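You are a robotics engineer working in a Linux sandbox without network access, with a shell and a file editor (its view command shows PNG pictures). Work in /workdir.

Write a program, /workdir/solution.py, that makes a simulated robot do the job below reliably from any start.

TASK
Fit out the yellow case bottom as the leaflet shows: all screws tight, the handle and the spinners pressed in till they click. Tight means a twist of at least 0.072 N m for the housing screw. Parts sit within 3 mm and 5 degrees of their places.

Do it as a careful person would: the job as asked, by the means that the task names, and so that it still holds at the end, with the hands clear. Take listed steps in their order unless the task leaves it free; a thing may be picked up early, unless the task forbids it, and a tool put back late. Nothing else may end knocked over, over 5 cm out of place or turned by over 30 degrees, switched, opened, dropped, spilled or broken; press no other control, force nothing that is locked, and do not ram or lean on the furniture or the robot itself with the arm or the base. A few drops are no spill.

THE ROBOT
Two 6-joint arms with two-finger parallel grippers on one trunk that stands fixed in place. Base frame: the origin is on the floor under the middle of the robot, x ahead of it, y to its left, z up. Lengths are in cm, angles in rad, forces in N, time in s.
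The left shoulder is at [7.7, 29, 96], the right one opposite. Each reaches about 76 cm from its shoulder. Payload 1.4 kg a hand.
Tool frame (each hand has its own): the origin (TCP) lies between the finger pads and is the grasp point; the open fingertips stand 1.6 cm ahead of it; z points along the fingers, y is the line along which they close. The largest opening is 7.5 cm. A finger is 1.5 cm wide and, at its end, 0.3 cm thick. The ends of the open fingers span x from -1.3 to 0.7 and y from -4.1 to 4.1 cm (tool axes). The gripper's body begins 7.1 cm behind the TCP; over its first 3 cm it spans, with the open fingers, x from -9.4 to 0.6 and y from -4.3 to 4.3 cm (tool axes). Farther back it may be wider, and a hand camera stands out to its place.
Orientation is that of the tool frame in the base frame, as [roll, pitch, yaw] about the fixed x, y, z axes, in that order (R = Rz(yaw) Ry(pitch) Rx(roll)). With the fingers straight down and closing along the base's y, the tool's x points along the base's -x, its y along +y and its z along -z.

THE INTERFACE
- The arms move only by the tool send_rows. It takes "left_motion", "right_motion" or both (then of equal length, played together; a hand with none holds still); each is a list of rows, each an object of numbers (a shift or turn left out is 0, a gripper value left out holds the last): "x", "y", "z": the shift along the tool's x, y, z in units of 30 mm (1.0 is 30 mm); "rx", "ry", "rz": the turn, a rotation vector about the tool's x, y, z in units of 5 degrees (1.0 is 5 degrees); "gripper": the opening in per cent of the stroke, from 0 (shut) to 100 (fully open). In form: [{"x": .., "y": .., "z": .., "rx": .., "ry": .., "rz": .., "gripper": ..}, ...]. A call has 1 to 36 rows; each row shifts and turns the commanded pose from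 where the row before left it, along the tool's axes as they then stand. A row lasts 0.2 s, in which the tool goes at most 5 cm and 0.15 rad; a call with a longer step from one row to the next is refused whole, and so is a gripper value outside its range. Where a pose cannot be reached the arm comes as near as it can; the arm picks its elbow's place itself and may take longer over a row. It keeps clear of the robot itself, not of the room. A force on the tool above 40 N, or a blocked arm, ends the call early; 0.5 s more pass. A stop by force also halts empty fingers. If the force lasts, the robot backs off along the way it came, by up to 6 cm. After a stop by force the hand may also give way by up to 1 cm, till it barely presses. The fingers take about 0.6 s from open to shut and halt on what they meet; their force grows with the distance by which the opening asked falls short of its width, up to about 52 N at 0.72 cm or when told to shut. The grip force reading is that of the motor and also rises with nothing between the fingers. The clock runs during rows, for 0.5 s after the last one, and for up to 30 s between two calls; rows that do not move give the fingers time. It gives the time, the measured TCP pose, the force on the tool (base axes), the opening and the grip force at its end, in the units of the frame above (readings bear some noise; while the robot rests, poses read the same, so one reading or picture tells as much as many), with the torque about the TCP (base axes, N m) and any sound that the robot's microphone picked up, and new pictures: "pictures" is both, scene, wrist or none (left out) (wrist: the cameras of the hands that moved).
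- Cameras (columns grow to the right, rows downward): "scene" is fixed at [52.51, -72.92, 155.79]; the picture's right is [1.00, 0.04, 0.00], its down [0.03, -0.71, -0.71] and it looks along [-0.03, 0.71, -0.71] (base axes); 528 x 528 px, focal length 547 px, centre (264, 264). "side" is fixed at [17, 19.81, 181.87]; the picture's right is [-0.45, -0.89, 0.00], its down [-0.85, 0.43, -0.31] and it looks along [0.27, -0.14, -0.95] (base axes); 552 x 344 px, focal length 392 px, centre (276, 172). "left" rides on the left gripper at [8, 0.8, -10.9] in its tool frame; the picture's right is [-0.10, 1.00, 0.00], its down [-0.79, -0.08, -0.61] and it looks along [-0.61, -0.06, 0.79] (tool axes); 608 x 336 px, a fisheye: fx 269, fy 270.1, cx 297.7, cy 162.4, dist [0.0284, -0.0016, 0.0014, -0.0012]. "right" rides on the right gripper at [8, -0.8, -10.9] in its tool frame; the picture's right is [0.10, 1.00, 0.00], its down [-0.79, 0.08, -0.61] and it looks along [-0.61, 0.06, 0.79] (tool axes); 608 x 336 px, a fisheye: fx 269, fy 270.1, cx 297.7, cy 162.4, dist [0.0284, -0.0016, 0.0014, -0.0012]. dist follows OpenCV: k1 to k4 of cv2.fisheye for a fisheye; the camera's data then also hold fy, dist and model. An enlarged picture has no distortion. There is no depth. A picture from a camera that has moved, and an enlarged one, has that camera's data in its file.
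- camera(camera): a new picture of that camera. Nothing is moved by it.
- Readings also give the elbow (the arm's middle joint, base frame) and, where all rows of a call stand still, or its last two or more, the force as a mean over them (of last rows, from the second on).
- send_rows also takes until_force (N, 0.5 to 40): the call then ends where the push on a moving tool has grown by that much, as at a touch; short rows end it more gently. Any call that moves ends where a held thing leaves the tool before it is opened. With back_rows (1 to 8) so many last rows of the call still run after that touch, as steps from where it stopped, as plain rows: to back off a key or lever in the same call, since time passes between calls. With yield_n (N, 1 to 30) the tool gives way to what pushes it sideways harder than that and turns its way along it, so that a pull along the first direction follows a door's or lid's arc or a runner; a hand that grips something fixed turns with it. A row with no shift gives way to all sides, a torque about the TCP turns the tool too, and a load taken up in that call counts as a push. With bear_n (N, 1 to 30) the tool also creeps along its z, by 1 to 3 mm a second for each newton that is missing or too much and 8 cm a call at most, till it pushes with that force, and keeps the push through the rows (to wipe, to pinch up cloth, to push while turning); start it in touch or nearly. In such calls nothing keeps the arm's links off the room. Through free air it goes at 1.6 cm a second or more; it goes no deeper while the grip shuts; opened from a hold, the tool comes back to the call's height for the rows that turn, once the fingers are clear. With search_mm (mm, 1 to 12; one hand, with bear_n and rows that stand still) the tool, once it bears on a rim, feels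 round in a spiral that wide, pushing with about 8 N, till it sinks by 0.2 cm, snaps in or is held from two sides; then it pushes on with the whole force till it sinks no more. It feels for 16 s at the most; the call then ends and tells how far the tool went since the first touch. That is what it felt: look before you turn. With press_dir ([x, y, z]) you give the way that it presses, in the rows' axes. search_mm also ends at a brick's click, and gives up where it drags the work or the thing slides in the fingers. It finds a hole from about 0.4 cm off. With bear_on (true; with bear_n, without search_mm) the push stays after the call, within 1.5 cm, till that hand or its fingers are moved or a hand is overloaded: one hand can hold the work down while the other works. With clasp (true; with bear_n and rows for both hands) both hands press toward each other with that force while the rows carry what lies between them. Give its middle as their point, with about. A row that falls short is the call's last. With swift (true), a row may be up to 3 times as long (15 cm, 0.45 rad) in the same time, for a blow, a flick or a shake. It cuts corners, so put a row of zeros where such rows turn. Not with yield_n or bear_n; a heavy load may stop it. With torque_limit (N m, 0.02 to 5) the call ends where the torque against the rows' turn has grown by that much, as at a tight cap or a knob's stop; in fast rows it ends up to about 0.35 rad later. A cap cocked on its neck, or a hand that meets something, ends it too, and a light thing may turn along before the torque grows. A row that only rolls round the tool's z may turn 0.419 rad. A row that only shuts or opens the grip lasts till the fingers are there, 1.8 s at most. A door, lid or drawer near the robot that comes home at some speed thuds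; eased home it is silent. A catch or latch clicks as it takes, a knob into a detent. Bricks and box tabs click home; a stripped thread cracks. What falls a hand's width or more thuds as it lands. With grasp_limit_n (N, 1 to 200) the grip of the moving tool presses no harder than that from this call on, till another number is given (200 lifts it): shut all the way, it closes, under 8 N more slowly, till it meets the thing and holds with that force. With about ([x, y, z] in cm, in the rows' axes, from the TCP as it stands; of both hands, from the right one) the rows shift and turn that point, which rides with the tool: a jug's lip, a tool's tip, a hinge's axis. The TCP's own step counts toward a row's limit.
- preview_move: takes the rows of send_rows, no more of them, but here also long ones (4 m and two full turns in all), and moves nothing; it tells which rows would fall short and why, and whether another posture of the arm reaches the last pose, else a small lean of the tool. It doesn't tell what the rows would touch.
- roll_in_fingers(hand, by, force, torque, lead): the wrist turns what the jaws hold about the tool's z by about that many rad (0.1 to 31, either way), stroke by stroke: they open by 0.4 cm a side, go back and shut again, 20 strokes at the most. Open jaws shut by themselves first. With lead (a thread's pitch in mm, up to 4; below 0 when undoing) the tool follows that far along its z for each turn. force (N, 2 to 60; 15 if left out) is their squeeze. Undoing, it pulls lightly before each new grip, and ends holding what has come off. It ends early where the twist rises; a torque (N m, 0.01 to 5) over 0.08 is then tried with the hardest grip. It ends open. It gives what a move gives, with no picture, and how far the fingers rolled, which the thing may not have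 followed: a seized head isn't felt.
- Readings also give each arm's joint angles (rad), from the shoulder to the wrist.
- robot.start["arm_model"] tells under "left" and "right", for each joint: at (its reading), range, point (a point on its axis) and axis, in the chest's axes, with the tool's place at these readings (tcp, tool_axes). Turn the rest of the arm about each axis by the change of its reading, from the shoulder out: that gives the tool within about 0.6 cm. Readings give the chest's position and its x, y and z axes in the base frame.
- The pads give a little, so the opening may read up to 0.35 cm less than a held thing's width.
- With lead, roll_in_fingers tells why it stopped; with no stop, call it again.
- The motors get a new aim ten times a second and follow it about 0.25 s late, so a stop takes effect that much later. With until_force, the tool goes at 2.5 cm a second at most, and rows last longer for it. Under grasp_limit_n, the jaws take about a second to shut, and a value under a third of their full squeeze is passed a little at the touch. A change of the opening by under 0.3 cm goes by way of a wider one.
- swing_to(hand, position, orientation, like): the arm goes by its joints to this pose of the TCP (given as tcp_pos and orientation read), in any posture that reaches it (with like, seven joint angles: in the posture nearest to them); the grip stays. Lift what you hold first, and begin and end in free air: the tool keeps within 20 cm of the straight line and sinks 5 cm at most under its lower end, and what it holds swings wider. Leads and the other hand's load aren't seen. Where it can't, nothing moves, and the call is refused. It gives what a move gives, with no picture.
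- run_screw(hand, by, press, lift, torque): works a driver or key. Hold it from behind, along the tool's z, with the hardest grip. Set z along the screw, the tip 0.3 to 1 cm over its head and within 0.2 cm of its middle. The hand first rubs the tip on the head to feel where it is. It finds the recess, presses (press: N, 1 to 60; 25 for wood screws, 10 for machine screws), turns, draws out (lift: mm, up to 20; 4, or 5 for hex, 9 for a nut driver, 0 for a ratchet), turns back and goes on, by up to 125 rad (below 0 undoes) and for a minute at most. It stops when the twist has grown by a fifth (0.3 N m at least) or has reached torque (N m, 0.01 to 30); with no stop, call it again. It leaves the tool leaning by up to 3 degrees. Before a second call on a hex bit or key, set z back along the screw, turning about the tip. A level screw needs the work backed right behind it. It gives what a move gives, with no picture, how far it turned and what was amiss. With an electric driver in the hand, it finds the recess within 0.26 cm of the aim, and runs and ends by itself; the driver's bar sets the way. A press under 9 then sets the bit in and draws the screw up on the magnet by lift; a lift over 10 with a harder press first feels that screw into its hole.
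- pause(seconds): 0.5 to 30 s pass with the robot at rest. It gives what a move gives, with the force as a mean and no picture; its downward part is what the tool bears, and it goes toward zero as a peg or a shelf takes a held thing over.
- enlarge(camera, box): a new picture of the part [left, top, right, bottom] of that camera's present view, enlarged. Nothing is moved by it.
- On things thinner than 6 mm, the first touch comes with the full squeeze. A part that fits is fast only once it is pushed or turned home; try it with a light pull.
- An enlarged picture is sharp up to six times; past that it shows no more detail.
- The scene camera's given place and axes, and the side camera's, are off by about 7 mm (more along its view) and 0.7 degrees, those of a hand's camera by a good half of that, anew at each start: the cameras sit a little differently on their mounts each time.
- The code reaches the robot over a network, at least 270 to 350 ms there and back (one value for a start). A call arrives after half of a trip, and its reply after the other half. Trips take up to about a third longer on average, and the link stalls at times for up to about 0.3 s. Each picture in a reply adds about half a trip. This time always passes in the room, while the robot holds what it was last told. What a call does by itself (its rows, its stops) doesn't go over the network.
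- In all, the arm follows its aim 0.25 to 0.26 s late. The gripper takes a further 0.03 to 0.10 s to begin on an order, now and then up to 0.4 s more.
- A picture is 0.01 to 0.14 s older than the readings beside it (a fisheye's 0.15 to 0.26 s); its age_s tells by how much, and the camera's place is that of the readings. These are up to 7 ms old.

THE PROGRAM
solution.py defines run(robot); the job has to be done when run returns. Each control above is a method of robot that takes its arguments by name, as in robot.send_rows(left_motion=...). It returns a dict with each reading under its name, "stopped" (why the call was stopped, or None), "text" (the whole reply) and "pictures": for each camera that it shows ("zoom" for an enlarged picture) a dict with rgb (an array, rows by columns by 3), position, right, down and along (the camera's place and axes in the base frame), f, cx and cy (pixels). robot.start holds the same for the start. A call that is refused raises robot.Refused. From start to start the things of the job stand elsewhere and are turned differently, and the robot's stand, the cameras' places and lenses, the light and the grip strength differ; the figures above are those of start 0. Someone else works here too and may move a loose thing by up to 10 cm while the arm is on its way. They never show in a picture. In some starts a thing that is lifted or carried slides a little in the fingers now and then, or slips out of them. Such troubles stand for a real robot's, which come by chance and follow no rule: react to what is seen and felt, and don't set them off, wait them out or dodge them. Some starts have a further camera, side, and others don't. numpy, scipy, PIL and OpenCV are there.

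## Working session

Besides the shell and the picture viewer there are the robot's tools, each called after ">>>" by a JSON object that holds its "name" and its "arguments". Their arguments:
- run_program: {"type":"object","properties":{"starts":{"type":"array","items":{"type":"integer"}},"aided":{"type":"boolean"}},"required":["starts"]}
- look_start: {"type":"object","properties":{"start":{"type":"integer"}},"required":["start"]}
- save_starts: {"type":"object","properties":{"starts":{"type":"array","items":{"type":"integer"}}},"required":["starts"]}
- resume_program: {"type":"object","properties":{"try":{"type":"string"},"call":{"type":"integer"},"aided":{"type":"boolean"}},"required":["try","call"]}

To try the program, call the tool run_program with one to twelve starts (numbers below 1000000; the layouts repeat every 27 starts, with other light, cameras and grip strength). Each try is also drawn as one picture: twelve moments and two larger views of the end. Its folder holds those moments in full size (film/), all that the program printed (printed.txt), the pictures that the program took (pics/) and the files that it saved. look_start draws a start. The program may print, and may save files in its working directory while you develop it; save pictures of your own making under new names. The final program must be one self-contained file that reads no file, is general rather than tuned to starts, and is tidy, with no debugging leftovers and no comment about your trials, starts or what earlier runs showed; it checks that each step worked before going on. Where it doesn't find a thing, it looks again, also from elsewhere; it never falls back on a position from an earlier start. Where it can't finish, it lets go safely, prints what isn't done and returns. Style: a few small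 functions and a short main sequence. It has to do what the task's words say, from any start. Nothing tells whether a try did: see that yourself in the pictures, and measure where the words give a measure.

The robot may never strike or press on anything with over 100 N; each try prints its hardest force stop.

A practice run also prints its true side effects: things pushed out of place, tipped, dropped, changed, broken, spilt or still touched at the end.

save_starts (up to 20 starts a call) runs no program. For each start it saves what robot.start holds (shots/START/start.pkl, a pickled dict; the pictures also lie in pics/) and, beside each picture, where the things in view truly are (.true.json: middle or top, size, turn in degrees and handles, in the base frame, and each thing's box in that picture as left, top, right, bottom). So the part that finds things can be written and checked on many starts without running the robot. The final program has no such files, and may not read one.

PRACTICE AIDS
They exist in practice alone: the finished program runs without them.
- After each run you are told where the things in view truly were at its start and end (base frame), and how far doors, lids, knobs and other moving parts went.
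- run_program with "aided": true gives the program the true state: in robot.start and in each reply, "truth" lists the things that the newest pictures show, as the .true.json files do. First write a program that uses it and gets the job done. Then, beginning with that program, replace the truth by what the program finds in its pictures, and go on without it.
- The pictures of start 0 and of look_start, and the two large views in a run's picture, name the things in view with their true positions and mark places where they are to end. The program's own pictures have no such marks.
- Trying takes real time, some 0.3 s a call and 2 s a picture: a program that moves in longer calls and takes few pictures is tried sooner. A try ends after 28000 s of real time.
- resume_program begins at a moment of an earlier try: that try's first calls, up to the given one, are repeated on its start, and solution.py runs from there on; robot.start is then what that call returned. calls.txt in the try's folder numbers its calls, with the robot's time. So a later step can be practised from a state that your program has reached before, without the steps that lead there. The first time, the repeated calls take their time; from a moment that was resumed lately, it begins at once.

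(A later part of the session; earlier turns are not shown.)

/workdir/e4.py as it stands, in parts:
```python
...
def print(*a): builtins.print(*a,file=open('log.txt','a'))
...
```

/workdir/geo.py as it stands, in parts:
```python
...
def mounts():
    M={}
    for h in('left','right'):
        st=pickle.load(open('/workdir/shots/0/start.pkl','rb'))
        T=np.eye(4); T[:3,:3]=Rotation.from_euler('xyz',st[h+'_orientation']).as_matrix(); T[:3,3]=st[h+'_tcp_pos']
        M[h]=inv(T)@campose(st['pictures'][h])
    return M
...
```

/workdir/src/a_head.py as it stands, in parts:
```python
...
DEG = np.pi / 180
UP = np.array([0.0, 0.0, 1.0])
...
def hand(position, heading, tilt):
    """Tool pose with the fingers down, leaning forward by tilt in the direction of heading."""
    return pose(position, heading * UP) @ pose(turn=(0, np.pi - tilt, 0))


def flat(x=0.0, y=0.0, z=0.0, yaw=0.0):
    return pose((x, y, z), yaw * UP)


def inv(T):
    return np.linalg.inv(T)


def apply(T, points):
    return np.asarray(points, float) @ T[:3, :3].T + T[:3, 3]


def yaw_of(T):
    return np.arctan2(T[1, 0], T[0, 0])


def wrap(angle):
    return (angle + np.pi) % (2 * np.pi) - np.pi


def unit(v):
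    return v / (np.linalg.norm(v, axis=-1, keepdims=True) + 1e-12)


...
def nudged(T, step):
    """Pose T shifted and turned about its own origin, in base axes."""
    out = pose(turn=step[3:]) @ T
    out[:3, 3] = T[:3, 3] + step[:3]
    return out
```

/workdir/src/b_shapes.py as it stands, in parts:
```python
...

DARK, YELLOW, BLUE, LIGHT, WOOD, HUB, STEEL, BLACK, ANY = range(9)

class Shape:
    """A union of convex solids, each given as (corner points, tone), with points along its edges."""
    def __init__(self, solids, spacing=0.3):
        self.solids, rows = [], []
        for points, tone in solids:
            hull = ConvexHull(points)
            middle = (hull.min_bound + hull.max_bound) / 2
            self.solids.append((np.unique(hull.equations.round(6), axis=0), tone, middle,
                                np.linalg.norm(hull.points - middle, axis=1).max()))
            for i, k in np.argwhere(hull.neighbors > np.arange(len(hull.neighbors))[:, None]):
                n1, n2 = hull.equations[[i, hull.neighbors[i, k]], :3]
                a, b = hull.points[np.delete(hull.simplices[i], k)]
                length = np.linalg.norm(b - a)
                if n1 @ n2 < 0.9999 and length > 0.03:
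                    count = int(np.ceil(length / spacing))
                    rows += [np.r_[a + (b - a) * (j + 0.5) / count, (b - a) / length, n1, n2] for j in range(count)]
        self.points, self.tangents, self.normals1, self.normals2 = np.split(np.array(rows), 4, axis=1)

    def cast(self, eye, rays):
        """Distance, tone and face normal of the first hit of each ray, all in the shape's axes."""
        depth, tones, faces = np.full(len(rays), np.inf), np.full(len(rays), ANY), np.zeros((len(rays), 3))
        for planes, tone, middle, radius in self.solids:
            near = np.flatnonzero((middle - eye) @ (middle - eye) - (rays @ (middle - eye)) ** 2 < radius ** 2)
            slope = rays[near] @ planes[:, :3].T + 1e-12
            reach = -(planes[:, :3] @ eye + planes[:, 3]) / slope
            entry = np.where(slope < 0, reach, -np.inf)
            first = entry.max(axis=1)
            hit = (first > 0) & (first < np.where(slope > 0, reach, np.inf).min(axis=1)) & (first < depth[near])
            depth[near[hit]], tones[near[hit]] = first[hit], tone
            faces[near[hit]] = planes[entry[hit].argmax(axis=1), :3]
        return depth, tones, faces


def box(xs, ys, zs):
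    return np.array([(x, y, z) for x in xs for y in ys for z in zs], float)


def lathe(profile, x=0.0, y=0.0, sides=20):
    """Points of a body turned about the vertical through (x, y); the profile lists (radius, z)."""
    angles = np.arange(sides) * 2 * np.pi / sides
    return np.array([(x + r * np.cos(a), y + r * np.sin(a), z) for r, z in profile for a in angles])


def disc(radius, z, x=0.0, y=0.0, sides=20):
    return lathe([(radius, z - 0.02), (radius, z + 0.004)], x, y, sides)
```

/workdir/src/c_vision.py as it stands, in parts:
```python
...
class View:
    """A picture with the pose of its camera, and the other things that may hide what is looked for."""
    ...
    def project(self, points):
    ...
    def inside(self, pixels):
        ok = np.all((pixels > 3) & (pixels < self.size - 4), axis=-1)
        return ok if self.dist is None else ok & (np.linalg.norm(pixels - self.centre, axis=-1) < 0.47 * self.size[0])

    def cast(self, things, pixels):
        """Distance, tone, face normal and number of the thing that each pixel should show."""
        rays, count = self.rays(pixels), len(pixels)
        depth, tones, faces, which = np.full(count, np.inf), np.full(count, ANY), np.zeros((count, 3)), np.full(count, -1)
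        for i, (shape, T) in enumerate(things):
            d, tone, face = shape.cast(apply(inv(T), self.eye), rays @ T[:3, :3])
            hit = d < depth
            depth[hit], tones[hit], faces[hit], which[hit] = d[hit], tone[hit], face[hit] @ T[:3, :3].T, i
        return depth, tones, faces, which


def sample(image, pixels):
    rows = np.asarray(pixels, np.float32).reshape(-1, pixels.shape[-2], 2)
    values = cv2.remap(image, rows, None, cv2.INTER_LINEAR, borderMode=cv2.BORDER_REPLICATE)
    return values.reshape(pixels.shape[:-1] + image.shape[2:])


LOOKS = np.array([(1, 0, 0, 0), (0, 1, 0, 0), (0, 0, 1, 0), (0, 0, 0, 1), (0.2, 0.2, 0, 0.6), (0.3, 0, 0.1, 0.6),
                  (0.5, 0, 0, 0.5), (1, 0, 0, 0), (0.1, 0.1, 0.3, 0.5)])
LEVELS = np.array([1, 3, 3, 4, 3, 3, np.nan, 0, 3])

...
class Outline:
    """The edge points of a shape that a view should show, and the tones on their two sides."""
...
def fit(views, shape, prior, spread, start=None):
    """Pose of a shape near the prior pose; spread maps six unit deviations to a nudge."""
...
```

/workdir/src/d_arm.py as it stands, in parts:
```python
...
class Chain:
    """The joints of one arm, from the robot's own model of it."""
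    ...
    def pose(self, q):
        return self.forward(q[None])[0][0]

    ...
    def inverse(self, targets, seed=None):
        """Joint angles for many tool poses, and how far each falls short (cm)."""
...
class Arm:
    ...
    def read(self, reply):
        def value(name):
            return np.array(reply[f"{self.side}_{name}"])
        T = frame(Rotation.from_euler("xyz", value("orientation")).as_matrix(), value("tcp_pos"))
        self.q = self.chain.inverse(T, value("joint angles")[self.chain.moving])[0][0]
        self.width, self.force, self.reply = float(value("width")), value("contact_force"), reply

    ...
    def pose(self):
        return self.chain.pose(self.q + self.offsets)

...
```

```bash
cd /workdir && python3 - <<'E'
import pickle,numpy as np,glob
np.set_printoptions(precision=1,suppress=True,linewidth=200)
D=pickle.load(open(sorted(glob.glob('runs/*_start0/D.pkl'))[-1],'rb')); q0=D[0][1]
for d in D: print(d[0],*['%5.0f'%v for v in (d[1]-q0)*1e3],'|',*['%4.0f'%v for v in (d[3]-q0)*1e3],'|',*['%.2f'%v for v in d[4]])
E
```

```text
swing     0     0     0     0     0     0 |    8  -15   12   -6   -5   -5 | 49.72 -9.62 92.42
pause     0     0     0     0     0     0 |    6  -12    7   -4   -5   -5 | 49.81 -9.64 92.39
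pause     0     0     0     0     0     0 |    6  -10    7   -4   -5   -5 | 49.82 -9.65 92.39
pause     0     0     0     0     0     0 |    6  -10    5   -4   -5   -5 | 49.83 -9.66 92.39
pause     0     0     0     0     0     0 |    6  -10    5   -4   -5   -5 | 49.85 -9.67 92.40
pause     0     0     0     0     0     0 |    5  -10    5   -4   -5   -5 | 49.86 -9.68 92.40
zero     0     0     0     0     0     0 |    5  -10    5   -4   -5   -5 | 49.86 -9.69 92.40
zero     0     0     0     0     0     0 |    5  -10    5   -4   -5   -5 | 49.88 -9.71 92.38
zero     0     0     0     0     0     0 |    5  -10    5   -4   -5   -5 | 49.89 -9.72 92.38
zero     0     0     0     0     0     0 |    5  -10    3   -4   -5   -5 | 49.89 -9.72 92.39
zero     0     0     0     0     0     0 |    5  -10    3   -4   -5   -5 | 49.90 -9.73 92.39
zero     0     0     0     0     0     0 |    5  -10    3   -4   -5   -5 | 49.91 -9.73 92.39
zero     0     0     0     0     0     0 |    5  -10    3   -4   -5   -5 | 49.91 -9.74 92.39
zero     0     0     0     0     0     0 |    5  -10    3   -4   -5   -5 | 49.92 -9.74 92.39
zero5     0     0     0     0     0     0 |    5  -10    3   -4   -5   -5 | 49.93 -9.75 92.39
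zero5     0     0     0     0     0     0 |    3  -10    3   -4   -5   -5 | 49.92 -9.73 92.40
zero5     0     0     0     0     0     0 |    3   -8    2   -4   -5   -5 | 49.93 -9.73 92.40
zero5     0     0     0     0     0     0 |    3   -8    2   -3   -5   -5 | 49.94 -9.74 92.40
zero5     0     0     0     0     0     0 |    3   -8    2   -3   -5   -5 | 49.95 -9.75 92.41
tiny5     0     0     0     0     0     0 |    3   -8    2   -4   -5   -5 | 49.95 -9.75 92.41
tiny5     0     0     0     0     0     0 |    3  -10    2   -4   -5   -3 | 49.95 -9.75 92.42
tiny5     0     0     0     0     0     0 |    3   -8    2   -4   -5   -3 | 49.95 -9.75 92.40
tiny5     0     0     0     0     0     0 |    3   -8    2   -4   -5   -3 | 49.95 -9.75 92.40
tiny5     0     0     0     0     0     1 |    3   -8    2   -4   -5   -3 | 49.95 -9.75 92.40
tiny5     0     0     0     0     0     1 |    3   -8    2   -4   -5   -3 | 49.95 -9.76 92.39
tiny5     0     0     0     0     0     1 |    3   -8    2   -3   -5   -3 | 49.96 -9.78 92.39
tiny5     0     0     0     0     0     1 |    3   -8    2   -3   -5   -3 | 49.96 -9.78 92.39
tiny5     0     0     0     0     0     1 |    3   -8    2   -3   -5   -3 | 49.96 -9.78 92.39
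tiny5     0     0     0     0     0     1 |    3   -8    2   -3   -5   -3 | 49.98 -9.78 92.36
roll     0     0     0     0     0     4 |    3   -8    2   -3   -5   -3 | 49.98 -9.78 92.36
roll     0     0     0     0     0     7 |    3   -8    2   -1   -5   -3 | 49.95 -9.79 92.35
roll     0     0     0     0     0    10 |    3   -8    2   -3   -5    2 | 49.93 -9.76 92.34
roll     0     0     0     0     0    13 |    1   -8    2   -1   -5    2 | 49.94 -9.78 92.35
roll     0     0     0     0     0    16 |    1   -8    2   -3   -5    9 | 49.94 -9.77 92.35
roll     0     0     0     0     0    19 |    1   -8    2   -3   -5    7 | 49.94 -9.77 92.34
roll     0     0     0     0     0    22 |    1   -8    2   -3   -5   14 | 49.93 -9.75 92.34
roll     0     0     0     0     0    25 |    1   -8    2   -3   -5   14 | 49.93 -9.76 92.33
roll     0     0     0     0     0    28 |    1   -8    2   -3   -5   19 | 49.92 -9.74 92.34
roll     0     0     0     0     0    31 |    1   -8    2   -3   -5   19 | 49.92 -9.75 92.33
j4     0     0     0     0     2    31 |    1   -8    2   -3   -5   19 | 49.92 -9.75 92.33
j4     0     0     0     0     4    31 |    1   -5   -2    6   -1   24 | 49.86 -9.83 92.33
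j4     0     0     0     0     6    31 |    1   -6   -2    6   -1   24 | 49.86 -9.82 92.34
j4     0     0     0     0     8    31 |    3   -6   -4    4    2   24 | 49.90 -9.77 92.42
j4     0     0     0     0    10    31 |    1   -6   -4    4    1   24 | 49.92 -9.82 92.39
j4     0     0     0     0    12    31 |    1   -6   -2    4    1   24 | 49.94 -9.89 92.38
j4     0     0     0     0    14    31 |    1   -6   -2    4    1   24 | 49.94 -9.90 92.37
j4     0     0     0     0    16    31 |    1   -6   -2    3    2   24 | 49.97 -9.91 92.37
j4     0     0     0     0    18    31 |    1   -6   -2    3    2   24 | 49.97 -9.91 92.35
j4     0     0     0     0    20    31 |    1   -6   -2    3   16   30 | 50.01 -10.01 92.33
j4     0     0     0     0    22    31 |    1   -6   -2    3   15   30 | 50.02 -10.05 92.34
j4     0     0     0     0    24    31 |    1   -6   -2    3   15   30 | 50.02 -10.05 92.33
j4     0     0     0     0    26    31 |   -1   -6   -2    3   15   30 | 50.02 -10.07 92.34
j4     0     0     0     0    28    31 |    1   -6   -0    3   15   30 | 50.02 -10.07 92.33
j0     1     0     0     0    28    31 |    1   -6    2    1   16   30 | 50.03 -10.09 92.31
j0     2     0     0     0    28    31 |    1   -6    5   -1   16   30 | 49.99 -10.08 92.20
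j0     3     0     0     0    28    31 |    1   -5    3   -1   16   30 | 50.00 -10.10 92.18
j0     4     0     0     0    28    31 |    3   -6    5   -1   16   30 | 49.95 -10.01 92.20
j0     5     0     0     0    28    31 |    3   -6    5   -1   16   30 | 49.95 -10.01 92.20
j0     6     0     0     0    28    31 |    3   -6    5   -1   16   30 | 49.93 -9.97 92.20
j0     7     0     0     0    28    31 |    5   -6    5   -1   16   30 | 49.91 -9.93 92.17
j0     8     0     0     0    28    31 |    5   -6    5   -1   16   30 | 49.89 -9.89 92.17
j0     9     0     0     0    28    31 |    5   -6    5   -1   16   30 | 49.90 -9.88 92.19
j0    10     0     0     0    28    31 |    6   -6    5   -1   16   30 | 49.90 -9.88 92.18
j0    11     0     0     0    28    31 |    6   -6    5   -1   16   30 | 49.90 -9.88 92.18
j0    12     0     0     0    28    31 |    6   -6    5   -1   16   30 | 49.89 -9.85 92.18
j0    13     0     0     0    28    31 |    6   -6    5   -1   18   30 | 49.89 -9.85 92.18
j0    14     0     0     0    28    31 |    6   -5    5   -1   16   30 | 49.88 -9.84 92.17
j3    14     0     0     2    28    31 |    6   -5    5   -1   18   30 | 49.88 -9.83 92.18
j3    14     0     0     4    28    31 |    8   -6    5   -1   18   30 | 49.86 -9.81 92.17
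j3    14     0     0     6    28    31 |    8   -6    5   -1   18   30 | 49.85 -9.80 92.17
j3    14     0     0     8    28    31 |    8   -6    5    4   16   30 | 49.73 -9.87 92.14
j3    14     0     0    10    28    31 |    8   -5    5    4   16   30 | 49.73 -9.87 92.14
j3    14     0     0    12    28    31 |    8   -5    5    4   16   30 | 49.73 -9.86 92.14
j3    14     0     0    14    28    31 |    8   -5    5   10   16   30 | 49.61 -9.90 92.11
j3    14     0     0    16    28    31 |    8   -5    5   10   16   30 | 49.61 -9.89 92.12
j3    14     0     0    18    28    31 |    8   -5    5    8   16   30 | 49.62 -9.90 92.12
j3    14     0     0    20    28    31 |    8   -5    5   15   16   30 | 49.49 -9.96 92.09
j3    14     0     0    22    28    31 |    8   -5    5   15   16   30 | 49.48 -9.96 92.09
j3    14     0     0    24    28    31 |    8   -5    5   15   16   30 | 49.48 -9.95 92.08
j3    14     0     0    26    28    31 |    8   -5    5   20   16   30 | 49.39 -10.02 92.06
j3    14     0     0    28    28    31 |    8   -5    5   20   16   30 | 49.37 -10.00 92.06
j2    14     0     3    28    28    31 |    8   -5    7   20   18   30 | 49.30 -10.03 91.98
j2    14     0     6    28    28    31 |    8   -6   10   20   18   30 | 49.25 -10.05 91.93
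j2    14     0     9    28    28    31 |    8   -6   14   20   18   30 | 49.16 -10.08 91.83
j2    14     0    12    28    28    31 |    8   -5   26   18   18   30 | 48.96 -10.18 91.48
j2    14     0    15    28    28    31 |    8   -6   26   20   18   30 | 48.93 -10.21 91.49
j2    14     0    18    28    28    31 |    8   -6   26   20   20   30 | 48.92 -10.21 91.49
j2    14     0    21    28    28    31 |    8   -5   31   22   18   28 | 48.76 -10.32 91.30
j2    14     0    24    28    28    31 |    8   -5   31   22   18   30 | 48.76 -10.29 91.31
j2    14     0    27    28    28    31 |    8   -6   33   22   18   28 | 48.76 -10.31 91.34
j2    14     0    30    28    28    31 |   10   -6   36   22   20   30 | 48.62 -10.31 91.21
j2    14     0    33    28    28    31 |    8   -6   42   20   18   30 | 48.58 -10.40 91.07
j2    14     0    36    28    28    31 |   10   -6   47   20   20   30 | 48.42 -10.39 90.89
j2    14     0    39    28    28    31 |   10   -6   56   17   20   30 | 48.32 -10.49 90.71
j2    14     0    42    28    28    31 |   10   -6   56   17   22   30 | 48.31 -10.51 90.70
slow    15     0    45    30    28    31 |   10   -5   56   25   22   30 | 48.12 -10.57 90.62
slow    16     0    48    32    28    31 |   10   -6   56   25   22   30 | 48.12 -10.56 90.63
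slow    17     0    51    34    28    31 |   10   -6   57   29   22   30 | 47.98 -10.61 90.63
slow    18     0    54    36    28    31 |   12   -5   57   32   22   30 | 47.90 -10.61 90.61
slow    19     0    57    38    28    31 |   15   -5   59   32   22   30 | 47.81 -10.51 90.52
slow    20     0    60    40    28    31 |   15   -6   63   32   22   30 | 47.69 -10.53 90.42
slow    21     0    63    42    28    31 |   15   -6   68   34   22   30 | 47.55 -10.54 90.30
slow    22     0    66    44    28    31 |   17   -5   71   41   22   30 | 47.23 -10.59 90.16
slow    23     0    69    46    28    31 |   19   -6   73   41   22   30 | 47.21 -10.58 90.17
slow    24     0    72    48    28    31 |   19   -6   78   39   22   30 | 47.12 -10.62 90.03
slow    25     0    75    50    28    31 |   20   -6   84   41   22   30 | 46.87 -10.61 89.85
slow    26     0    78    52    28    31 |   22   -6   84   50   22   30 | 46.68 -10.61 89.86
slow    27     0    81    54    28    31 |   24   -5   87   48   20   30 | 46.60 -10.59 89.76
slow    28     0    84    56    28    31 |   26   -5   89   50   23   31 | 46.53 -10.58 89.70
grip    28     0    84    56    28    31 |   26   -5   89   50   22   33 | 46.50 -10.55 89.71
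grip    28     0    84    56    28    31 |   26   -6   89   50   22   33 | 46.50 -10.54 89.71
grip    28     0    84    56    28    31 |   26   -5   89   53   23   33 | 46.39 -10.56 89.69
grip    28     0    84    56    28    31 |   26   -5   89   53   22   33 | 46.40 -10.56 89.69
grip    28     0    84    56    28    31 |   26   -5   89   53   22   33 | 46.40 -10.57 89.69
grip    28     0    84    56    28    31 |   26   -5   89   53   22   33 | 46.41 -10.57 89.69
```

```bash
cd /workdir
python3 - <<'E'
s=open('/workdir/src/b_shapes.py').read()
s=s.replace('''        self.solids, rows = [], []
        for points, tone in solids:
            hull = ConvexHull(points)
            middle = (hull.min_bound + hull.max_bound) / 2
            self.solids.append((''','''        self.solids, self.hulls, rows = solids, [], []
        self.boxes = np.array([(points.min(axis=0), points.max(axis=0)) for points, _ in solids])
        self.low, self.high = self.boxes[:, 0].min(axis=0), self.boxes[:, 1].max(axis=0)
        for points, tone in solids:
            hull = ConvexHull(points)
            middle = (hull.min_bound + hull.max_bound) / 2
            self.hulls.append((''').replace('''                                np.linalg.norm(hull.points''','''                               np.linalg.norm(hull.points''').replace("in self.solids:\n            near","in self.hulls:\n            near")
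s=s.replace("np.full(len(rays), ANY)","np.full(len(rays), BLUE)").replace("DARK, YELLOW, BLUE, LIGHT, WOOD, HUB, STEEL, BLACK, ANY = range(9)","DARK, YELLOW, BLUE, LIGHT, WOOD, HUB, STEEL, BLACK = range(8)")
s+='''

def rounded(xs, ys, zs, radius):
    """Points of a box with rounded edges."""
    core = box(*[(low + radius, high - radius) for low, high in (xs, ys, zs)])
    return (core[:, None] + radius * unit(box(*[(-1, 0, 1)] * 3))).reshape(-1, 3)


def moved(solids, T):
    return [(apply(T, points), tone) for points, tone in solids]


DECK, POCKET_FLOOR, FLANGE, BLOCK, HOLE_X, BORE_X = 4.0, 4.8, 0.47, 2.2, -2.4, 1.45
POCKETS = [flat(end * 11.8, side * 6.2, POCKET_FLOOR, np.pi * (end < 0)) for end in (1, -1) for side in (1, -1)]


def case_solids():
    arc = np.linspace(0, np.pi / 2, 6)
    profile = [(2.0, 0.0)] + [(1.3 + 0.7 * np.cos(a), DECK - 0.7 + 0.7 * np.sin(a)) for a in arc]
    corner = np.array([(15 + r * np.cos(a), 8.5 + r * np.sin(a), z) for r, z in profile for a in arc])
    solids = [(np.concatenate([corner * signs for signs in box((-1, 1), (-1, 1), (1,))]), YELLOW),
              (box((-15, 15), (-10.505, 10.505), (0, 1.1)), DARK), (box((-17.005, 17.005), (-8.5, 8.5), (0, 1.1)), DARK)]
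    solids += [(lathe([(0.4, DECK), (0.4, 4.8), (0.3, 4.9)], x, 0, 12), DARK) for x in (-5, 5)]
    wall = [(0.45, 0), (0.45, 0.4), (0.2, 0.4), (0.06, 0.2), (0.06, 0)]
    pocket = [(box((-4.15, 4.15), (-3.25, 3.25), (DECK - POCKET_FLOOR, 0)), YELLOW), (disc(0.27, 0, HOLE_X, 0, 12), DARK)]
    for k in (-1, 1):
        pocket.append((np.array([(k * (3.7 + out), y, z) for out, z in wall for y in (-3.25, 3.25)]), YELLOW))
        pocket.append((np.array([(x, k * (2.8 + out), z) for out, z in wall for x in (-4.15, 4.15)]), YELLOW))
    return solids + [solid for T in POCKETS for solid in moved(pocket, T)]


def spinner_solids():
    def turned(profile):
        return lathe(profile, sides=28)[:, [0, 2, 1]] + (1.6, 0, 3.6)
    solids = [(lathe([(1.4, 0), (1.4, 0.7)]), DARK), (lathe([(0.45, 0), (0.45, -1.8)], sides=12), STEEL),
              (np.vstack([turned([(1, -0.55), (1, 0.55)]), box((-0.8, 0.8), (-0.55, 0.55), (0.7,))]), DARK)]
    for k in (-1, 1):
        solids += [(turned([(2.3, k * 2.15), (2.44, k * 2.09), (2.5, k * 1.95), (2.5, k * 0.85), (2.44, k * 0.71), (2.3, k * 0.65)]), DARK),
                   (turned([(1.7, k * 2.13), (1.7, k * 2.154)]), HUB), (turned([(0.5, k * 2.13), (0.5, k * 2.158)]), DARK)]
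    return solids


def finger_solids():
    """The finger on the tool's +y side, its inner face at y = 0."""
    def section(z, inner, front, back, inset=0.0):
        return [(x, y, z) for x, outer in ((0.6 - inset, front), (-0.93 - 0.7 * (1.6 - z) + inset, back)) for y in (inner, outer)]
    knee = section(-0.98, 0, 0.67, 0.6)
    return [(np.array(section(1.6, 0, 0.24, 0.24, 0.12) + section(1.48, 0, 0.27, 0.27) + knee), DARK),
            (np.array(knee + section(-5.3, 0.27, 2.38, 1.9)), DARK)]


CASE, SPINNER = Shape(case_solids()), Shape(spinner_solids())
HOUSING = Shape([(box((-3.7, -0.8), (-2.8, 2.8), (0, FLANGE)), DARK), (box((-0.8, 3.7), (-2.8, 2.8), (0, BLOCK)), DARK),
                 (disc(0.84, BLOCK, BORE_X), BLACK), (disc(0.66, FLANGE, HOLE_X, 0, 16), LIGHT),
                 (disc(0.3, FLANGE + 0.004, HOLE_X, 0, 12), DARK)], 0.2)
HANDLE = Shape([(rounded((-6.2, 6.2), (-1.2, 1.2), (2.3, 3.3), 0.37), DARK)]
               + [(box(xs, (-1.2, 1.2), (0, 2.4)), DARK) for xs in ((-6.2, -3.8), (3.8, 6.2))])
SCREW = Shape([(lathe([(0.45, 0), (0.45, 0.35), (0.37, 0.45)], sides=16), STEEL),
               (lathe([(0.23, 0), (0.23, -1.15)], sides=12), STEEL)], 0.06)
BUSH = Shape([(lathe([(1.3, 0), (1.3, 0.4)], sides=24), LIGHT), (lathe([(0.8, 0), (0.8, -1.2)]), LIGHT), (disc(0.56, 0.4), STEEL)], 0.15)
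SCREW_RACK = Shape([(box((-7.8, 7.8), (-1.6, 1.6), (0, 1.2)), DARK)])
BUSH_RACK = Shape([(box((-7.8, 7.8), (-1.6, 1.6), (0, 1.2)), WOOD)])
SPINNER_RACK = Shape([(box((-6.2, 6.2), (-6.2, 6.2), (0, 2.2)), WOOD)])
FINGERS = [Shape([(points * (1, k, 1), tone) for points, tone in finger_solids()], 0.15) for k in (-1, 1)]
PALM = Shape([(box((-9.4, 0.6), (-6.4, 6.4), (-12, -5.3)), DARK)], 20)


def gripper(T, width):
    """The shapes of a gripper at tool pose T, with their poses."""
    return [(finger, T @ flat(y=k * (width / 2 + 0.04))) for k, finger in zip((-1, 1), FINGERS)] + [(PALM, T)]
'''
open('/workdir/src/b_shapes.py','w').write(s)
s=open('/workdir/src/c_vision.py').read()
s=s.replace("np.full(count, ANY)","np.full(count, BLUE)").replace('''(0.5, 0, 0, 0.5), (1, 0, 0, 0), (0.1, 0.1, 0.3, 0.5)])''','''(0.5, 0, 0, 0.5), (1, 0, 0, 0)])''').replace("np.nan, 0, 3])","np.nan, 0])")
s+='''

def loose(shift, turn, rise=None, lean=None):
    """Spread of a pose: level shift, turn about the vertical, and, if they differ, height and lean."""
    rise, lean = shift if rise is None else rise, turn if lean is None else lean
    return np.diag([shift, shift, rise, lean * DEG, lean * DEG, turn * DEG])


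def seen_from(eye, T, shift, turn):
    """Spread of a pose that comes from the camera itself being off."""
    spread = loose(shift, turn)
    spread[:3, 3:] = turn * DEG * np.cross(np.eye(3), T[:3, 3] - eye).T
    return spread


def scan(view, shape, rest, middle, radius, count):
    """Likely poses of a shape that lies like the pose rest, but anywhere round middle and at any heading."""
    corners = apply(rest, box(*zip(shape.low, shape.high)))
    low, high = corners.min(axis=0), corners.max(axis=0)
    margin = 0.5 + 0.06 * (high - low).max()
    grid = box(*[np.linspace(low[k] - margin, high[k] + margin, 13) for k in (0, 1)], (high[2] + 1,))
    eye = rest[:3, 3] + 1000 * UP
    depth, tones, _ = shape.cast(apply(inv(rest), eye), unit(grid - eye) @ rest[:3, :3])
    on = np.isfinite(depth)
    points = np.c_[grid[:, :2], np.where(on, eye[2] - depth, low[2])] - rest[:3, 3]
    weights = np.where(on[:, None], LOOKS[tones] / on.sum(), (1 - LOOKS[tones[on]].mean(axis=0)) / (~on).sum())
    step = margin / 1.5
    spots = box(*[np.arange(c - radius, c + radius, step) for c in middle[:2]], (rest[2, 3],))
    pixels = view.project(spots + (high[2] - rest[2, 3]) / 2 * UP)
    keep = view.inside(pixels) & (sample(view.tones, pixels[None])[0, :, BLUE] < 0.6) & (view.cast(view.others, pixels)[3] < 0)
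    spots, yaws, maps = spots[keep], np.arange(0, 360, 12) * DEG, cv2.GaussianBlur(view.tones, (0, 0), 1.5)
    if not len(spots):
        return []
    scores = np.array([np.sum(sample(maps, view.project(spots[:, None] + apply(flat(yaw=yaw), points))) * weights, axis=(1, 2))
                       for yaw in yaws])
    found = []
    while len(found) < count and scores.max() > 1.2:
        k, i = np.unravel_index(scores.argmax(), scores.shape)
        found.append(nudged(rest, np.r_[spots[i] - rest[:3, 3], yaws[k] * UP]))
        scores[np.ix_(np.abs(wrap(yaws - yaws[k])) < 0.7, np.linalg.norm(spots - spots[i], axis=1) < 3 * margin)] = 0
    return found
'''
open('/workdir/src/c_vision.py','w').write(s)
E
cat > dev.py <<'E'
import pickle,json,glob,sys,time
exec(''.join(open(f).read() for f in sorted(glob.glob('/workdir/src/*.py'))))
np.set_printoptions(precision=3,suppress=True,linewidth=200)
def loadpic(path):
    p=json.load(open(path[:-4]+'.json')); p['rgb']=cv2.imread(path)[...,::-1].copy(); return p
def campose(p):
    T=np.eye(4); T[:3,:3]=Rotation.from_matrix(np.array([p['right'],p['down'],p['along']]).T).as_matrix(); T[:3,3]=p['position']; return T
exec(open('/workdir/xdraw.py').read())
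def truth(s):
    th={}
    for f in glob.glob(f'/workdir/shots/{s}/pics/*.true.json'):
        for o in json.load(open(f))['things']: th[(o['name'],tuple(o['centre']))]=o
    return list(th.values())
E
cat > xdraw.py <<'E'


def draw(view,items,scale=2,flip=False,crop=None):
    im=cv2.resize(np.clip(view.rgb*1.3,0,255).astype(np.uint8)[...,::-1],None,fx=scale,fy=scale,interpolation=cv2.INTER_CUBIC).copy()
    for (shape,T),col in zip(items,[(0,0,255),(0,255,0),(255,0,255),(255,255,0)]*15):
        try: o=Outline(view,shape,T,5000)
        except Exception: continue
        for u in view.project(apply(T,o.points)):
            c=np.round((u+0.5)*scale-0.5).astype(int); im[c[1]:c[1]+2,c[0]:c[0]+2]=col
    if crop: im=im[int(crop[1]*scale):int(crop[3]*scale),int(crop[0]*scale):int(crop[2]*scale)]
    return im[::-1,::-1].copy() if flip else im
def tile(ims,cols,out):
    h=max(i.shape[0] for i in ims); w=max(i.shape[1] for i in ims)
    M=np.zeros(((len(ims)+cols-1)//cols*h,cols*w,3),np.uint8)
    for k,i in enumerate(ims): M[k//cols*h:k//cols*h+i.shape[0],k%cols*w:k%cols*w+i.shape[1]]=i
    cv2.imwrite(out,M)
E
cat > t14.py <<'E'
from dev import *
for s in range(17):
    st=pickle.load(open(f'shots/{s}/start.pkl','rb')); c=[o for o in truth(s) if o['name']=='case bottom'][0]
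    out=[]
    for n in('scene','side'):
        if n not in st['pictures']: continue
        p=st['pictures'][n]; v=View(p,campose(p)); t=time.time()
        C=scan(v,CASE,flat(z=74),(55,0),30,2); t1=time.time()-t
        R=[fit([v],CASE,T,loose(2,6,1.5,1)) for T in C]
        T,m,_=max(R,key=lambda r:r[1]) if R else (np.eye(4),0,0)
        out.append('%s m%.2f d%s yaw %.1f (%.1fs %.1fs)'%(n,m,(T[:3,3]-[*c['centre'][:2],74]).round(1),(yaw_of(T)/DEG-c['yaw']+90)%180-90,t1,time.time()-t))
    print(s,*out)
E
python3 t14.py
```

```text
0 scene m0.86 d[ 0.4 -0.1 -0.3] yaw -0.7 (0.8s 1.4s) side m0.69 d[-0.4 -0.8  0.5] yaw -0.5 (0.4s 0.8s)
1 scene m0.86 d[-0.8 -0.7  0.5] yaw -0.1 (0.4s 0.8s) side m0.77 d[ 0.3 -0.4 -0.5] yaw 0.4 (0.4s 0.8s)
2 scene m0.89 d[ 0.3 -0.1 -1.9] yaw 0.1 (0.4s 0.8s) side m0.92 d[2.4 0.4 1.2] yaw 0.4 (0.3s 0.7s)
3 scene m0.86 d[-0.3 -2.6 -0.7] yaw -0.1 (0.4s 0.8s) side m0.86 d[ 0.2  0.5 -0.1] yaw -0.3 (0.4s 0.8s)
4 scene m0.83 d[ 0.3 -0.2  0.4] yaw 0.5 (0.4s 0.8s) side m0.42 d[-0.2 -1.1 -2. ] yaw -0.6 (0.4s 0.8s)
5 scene m0.92 d[-1.2 -0.5 -1. ] yaw -0.7 (0.3s 0.7s) side m0.60 d[-1.1  0.2  1.9] yaw -0.1 (0.3s 0.7s)
6 scene m0.92 d[-0.6  1.1  0.7] yaw 0.7 (0.4s 0.8s) side m0.31 d[5.1 1.1 1.3] yaw 25.6 (0.4s 0.8s)
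7 scene m0.84 d[-0.   1.2 -0.5] yaw 0.1 (0.4s 0.8s) side m0.57 d[-1.5  0.2  2.4] yaw 0.2 (0.3s 0.7s)
8 scene m0.87 d[-1.6  0.3  0.9] yaw 0.6 (0.3s 0.8s) side m0.65 d[-0.9  0.7  1.4] yaw 0.0 (0.4s 0.8s)
9 scene m0.58 d[-0.4  2.2  0.6] yaw 0.2 (0.3s 0.7s) side m0.31 d[4.9 6.5 0.9] yaw 73.1 (0.3s 0.7s)
10 scene m0.87 d[-0.8  0.4 -0.8] yaw 0.2 (0.4s 0.8s) side m0.66 d[-0.5  0.5 -0.3] yaw 0.3 (0.4s 0.9s)
11 scene m0.75 d[0.4 0.6 0. ] yaw -0.1 (0.4s 0.8s) side m0.80 d[0.1 0.4 1. ] yaw -0.2 (0.3s 0.8s)
12 scene m0.95 d[0.7 0.3 0.7] yaw 0.1 (0.3s 0.7s) side m0.84 d[-0.1  0.6 -0.1] yaw 0.5 (0.4s 0.8s)
13 scene m0.89 d[ 1.   1.2 -0.6] yaw -1.0 (0.4s 0.7s) side m0.68 d[0.3 0.2 1.1] yaw -0.7 (0.3s 0.7s)
14 scene m0.95 d[-0.8  1.  -1.3] yaw 0.1 (0.3s 0.8s) side m0.66 d[-1.2 -0.3 -0.1] yaw -0.9 (0.4s 0.7s)
15 scene m0.81 d[-1.4  0.3  0.9] yaw 0.8 (0.4s 0.8s) side m0.87 d[ 0.3 -1.2  0.2] yaw -0.1 (0.3s 0.7s)
16 scene m0.89 d[2.  2.  1.2] yaw -0.4 (0.3s 0.7s) side m0.75 d[-0.4  1.9 -0.6] yaw 0.3 (0.4s 0.9s)
```

```bash
cd /workdir && cat > t15.py <<'E'
from dev import *
st=pickle.load(open('shots/0/start.pkl','rb'))
for s in range(17):
    c=[o for o in truth(s) if o['name']=='case bottom'][0]; h=[o for o in truth(s) if o['name']=='grab handle']
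    T=flat(*c['centre'][:2],74,c['yaw']*DEG); out=[]
    for side,rel,k in(('left',0,-1),('right',180,1)):
        ch=Chain(st,side)
        for off in(0,3):
            tl=np.arange(0,62,3); q,e=ch.inverse([T@hand((k*off,0,7.8),rel*DEG,t*DEG)@pose((0,0,-0.5)) for t in tl]); ok=(e<0.02)&(q[:,2]>0.35)
            out.append('%s off%d %s'%(side,off,(tl[ok].min(),tl[ok].max()) if ok.any() else None))
    print(s,c['centre'][:2],c['yaw'],*[o.replace('np.int64','') for o in out],h[0]['centre'][:2] if h else '',h[0]['yaw'] if h else '')
E
python3 t15.py
```

```text
0 [54.6, 3.3] -92.0 left off0 ((27), (60)) left off3 ((21), (60)) right off0 ((36), (60)) right off3 ((33), (60))  
1 [57.4, 1.7] -91.0 left off0 ((45), (60)) left off3 ((42), (60)) right off0 ((48), (60)) right off3 ((42), (60))  
2 [56.5, 3.6] -90.0 left off0 ((36), (60)) left off3 ((30), (60)) right off0 ((48), (60)) right off3 ((42), (60)) [39.9, 27.6] -116.0
3 [55.2, 2.4] -83.0 left off0 ((27), (60)) left off3 ((21), (60)) right off0 ((48), (60)) right off3 ((45), (60))  
4 [56.1, 3.3] -93.0 left off0 ((36), (60)) left off3 ((33), (60)) right off0 ((42), (60)) right off3 ((36), (60))  
5 [56.1, 1.2] -90.0 left off0 ((39), (60)) left off3 ((33), (60)) right off0 ((42), (60)) right off3 ((36), (60))  
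6 [54.7, 2.8] -92.0 left off0 ((30), (60)) left off3 ((24), (60)) right off0 ((36), (60)) right off3 ((30), (60))  
7 [56.7, 4.1] -94.0 left off0 ((42), (60)) left off3 ((36), (60)) right off0 ((45), (60)) right off3 ((39), (60)) [44.0, 29.8] -80.0
8 [56.9, 1.0] -90.0 left off0 ((42), (60)) left off3 ((36), (60)) right off0 ((45), (60)) right off3 ((42), (60))  
9 [54.6, -9.5] -95.0 left off0 ((57), (60)) left off3 ((51), (60)) right off0 ((12), (60)) right off3 ((6), (60)) [38.1, 15.5] -99.0
10 [55.1, 2.1] -84.0 left off0 ((27), (60)) left off3 ((21), (60)) right off0 ((45), (60)) right off3 ((42), (60))  
11 [55.0, 2.2] -89.0 left off0 ((30), (60)) left off3 ((24), (60)) right off0 ((39), (60)) right off3 ((33), (60))  
12 [55.2, 2.3] -93.0 left off0 ((33), (60)) left off3 ((27), (60)) right off0 ((36), (60)) right off3 ((33), (60)) [38.0, 30.4] -101.0
13 [55.7, 1.4] -92.0 left off0 ((36), (60)) left off3 ((33), (60)) right off0 ((39), (60)) right off3 ((33), (60))  
14 [54.7, 2.1] -85.0 left off0 ((27), (60)) left off3 ((21), (60)) right off0 ((42), (60)) right off3 ((39), (60))  
15 [54.6, -0.3] -91.0 left off0 ((33), (60)) left off3 ((27), (60)) right off0 ((33), (60)) right off3 ((27), (60))  
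16 [54.4, 2.6] -90.0 left off0 ((27), (60)) left off3 ((21), (60)) right off0 ((36), (60)) right off3 ((30), (60)) [42.8, 36.2] -91.0
```

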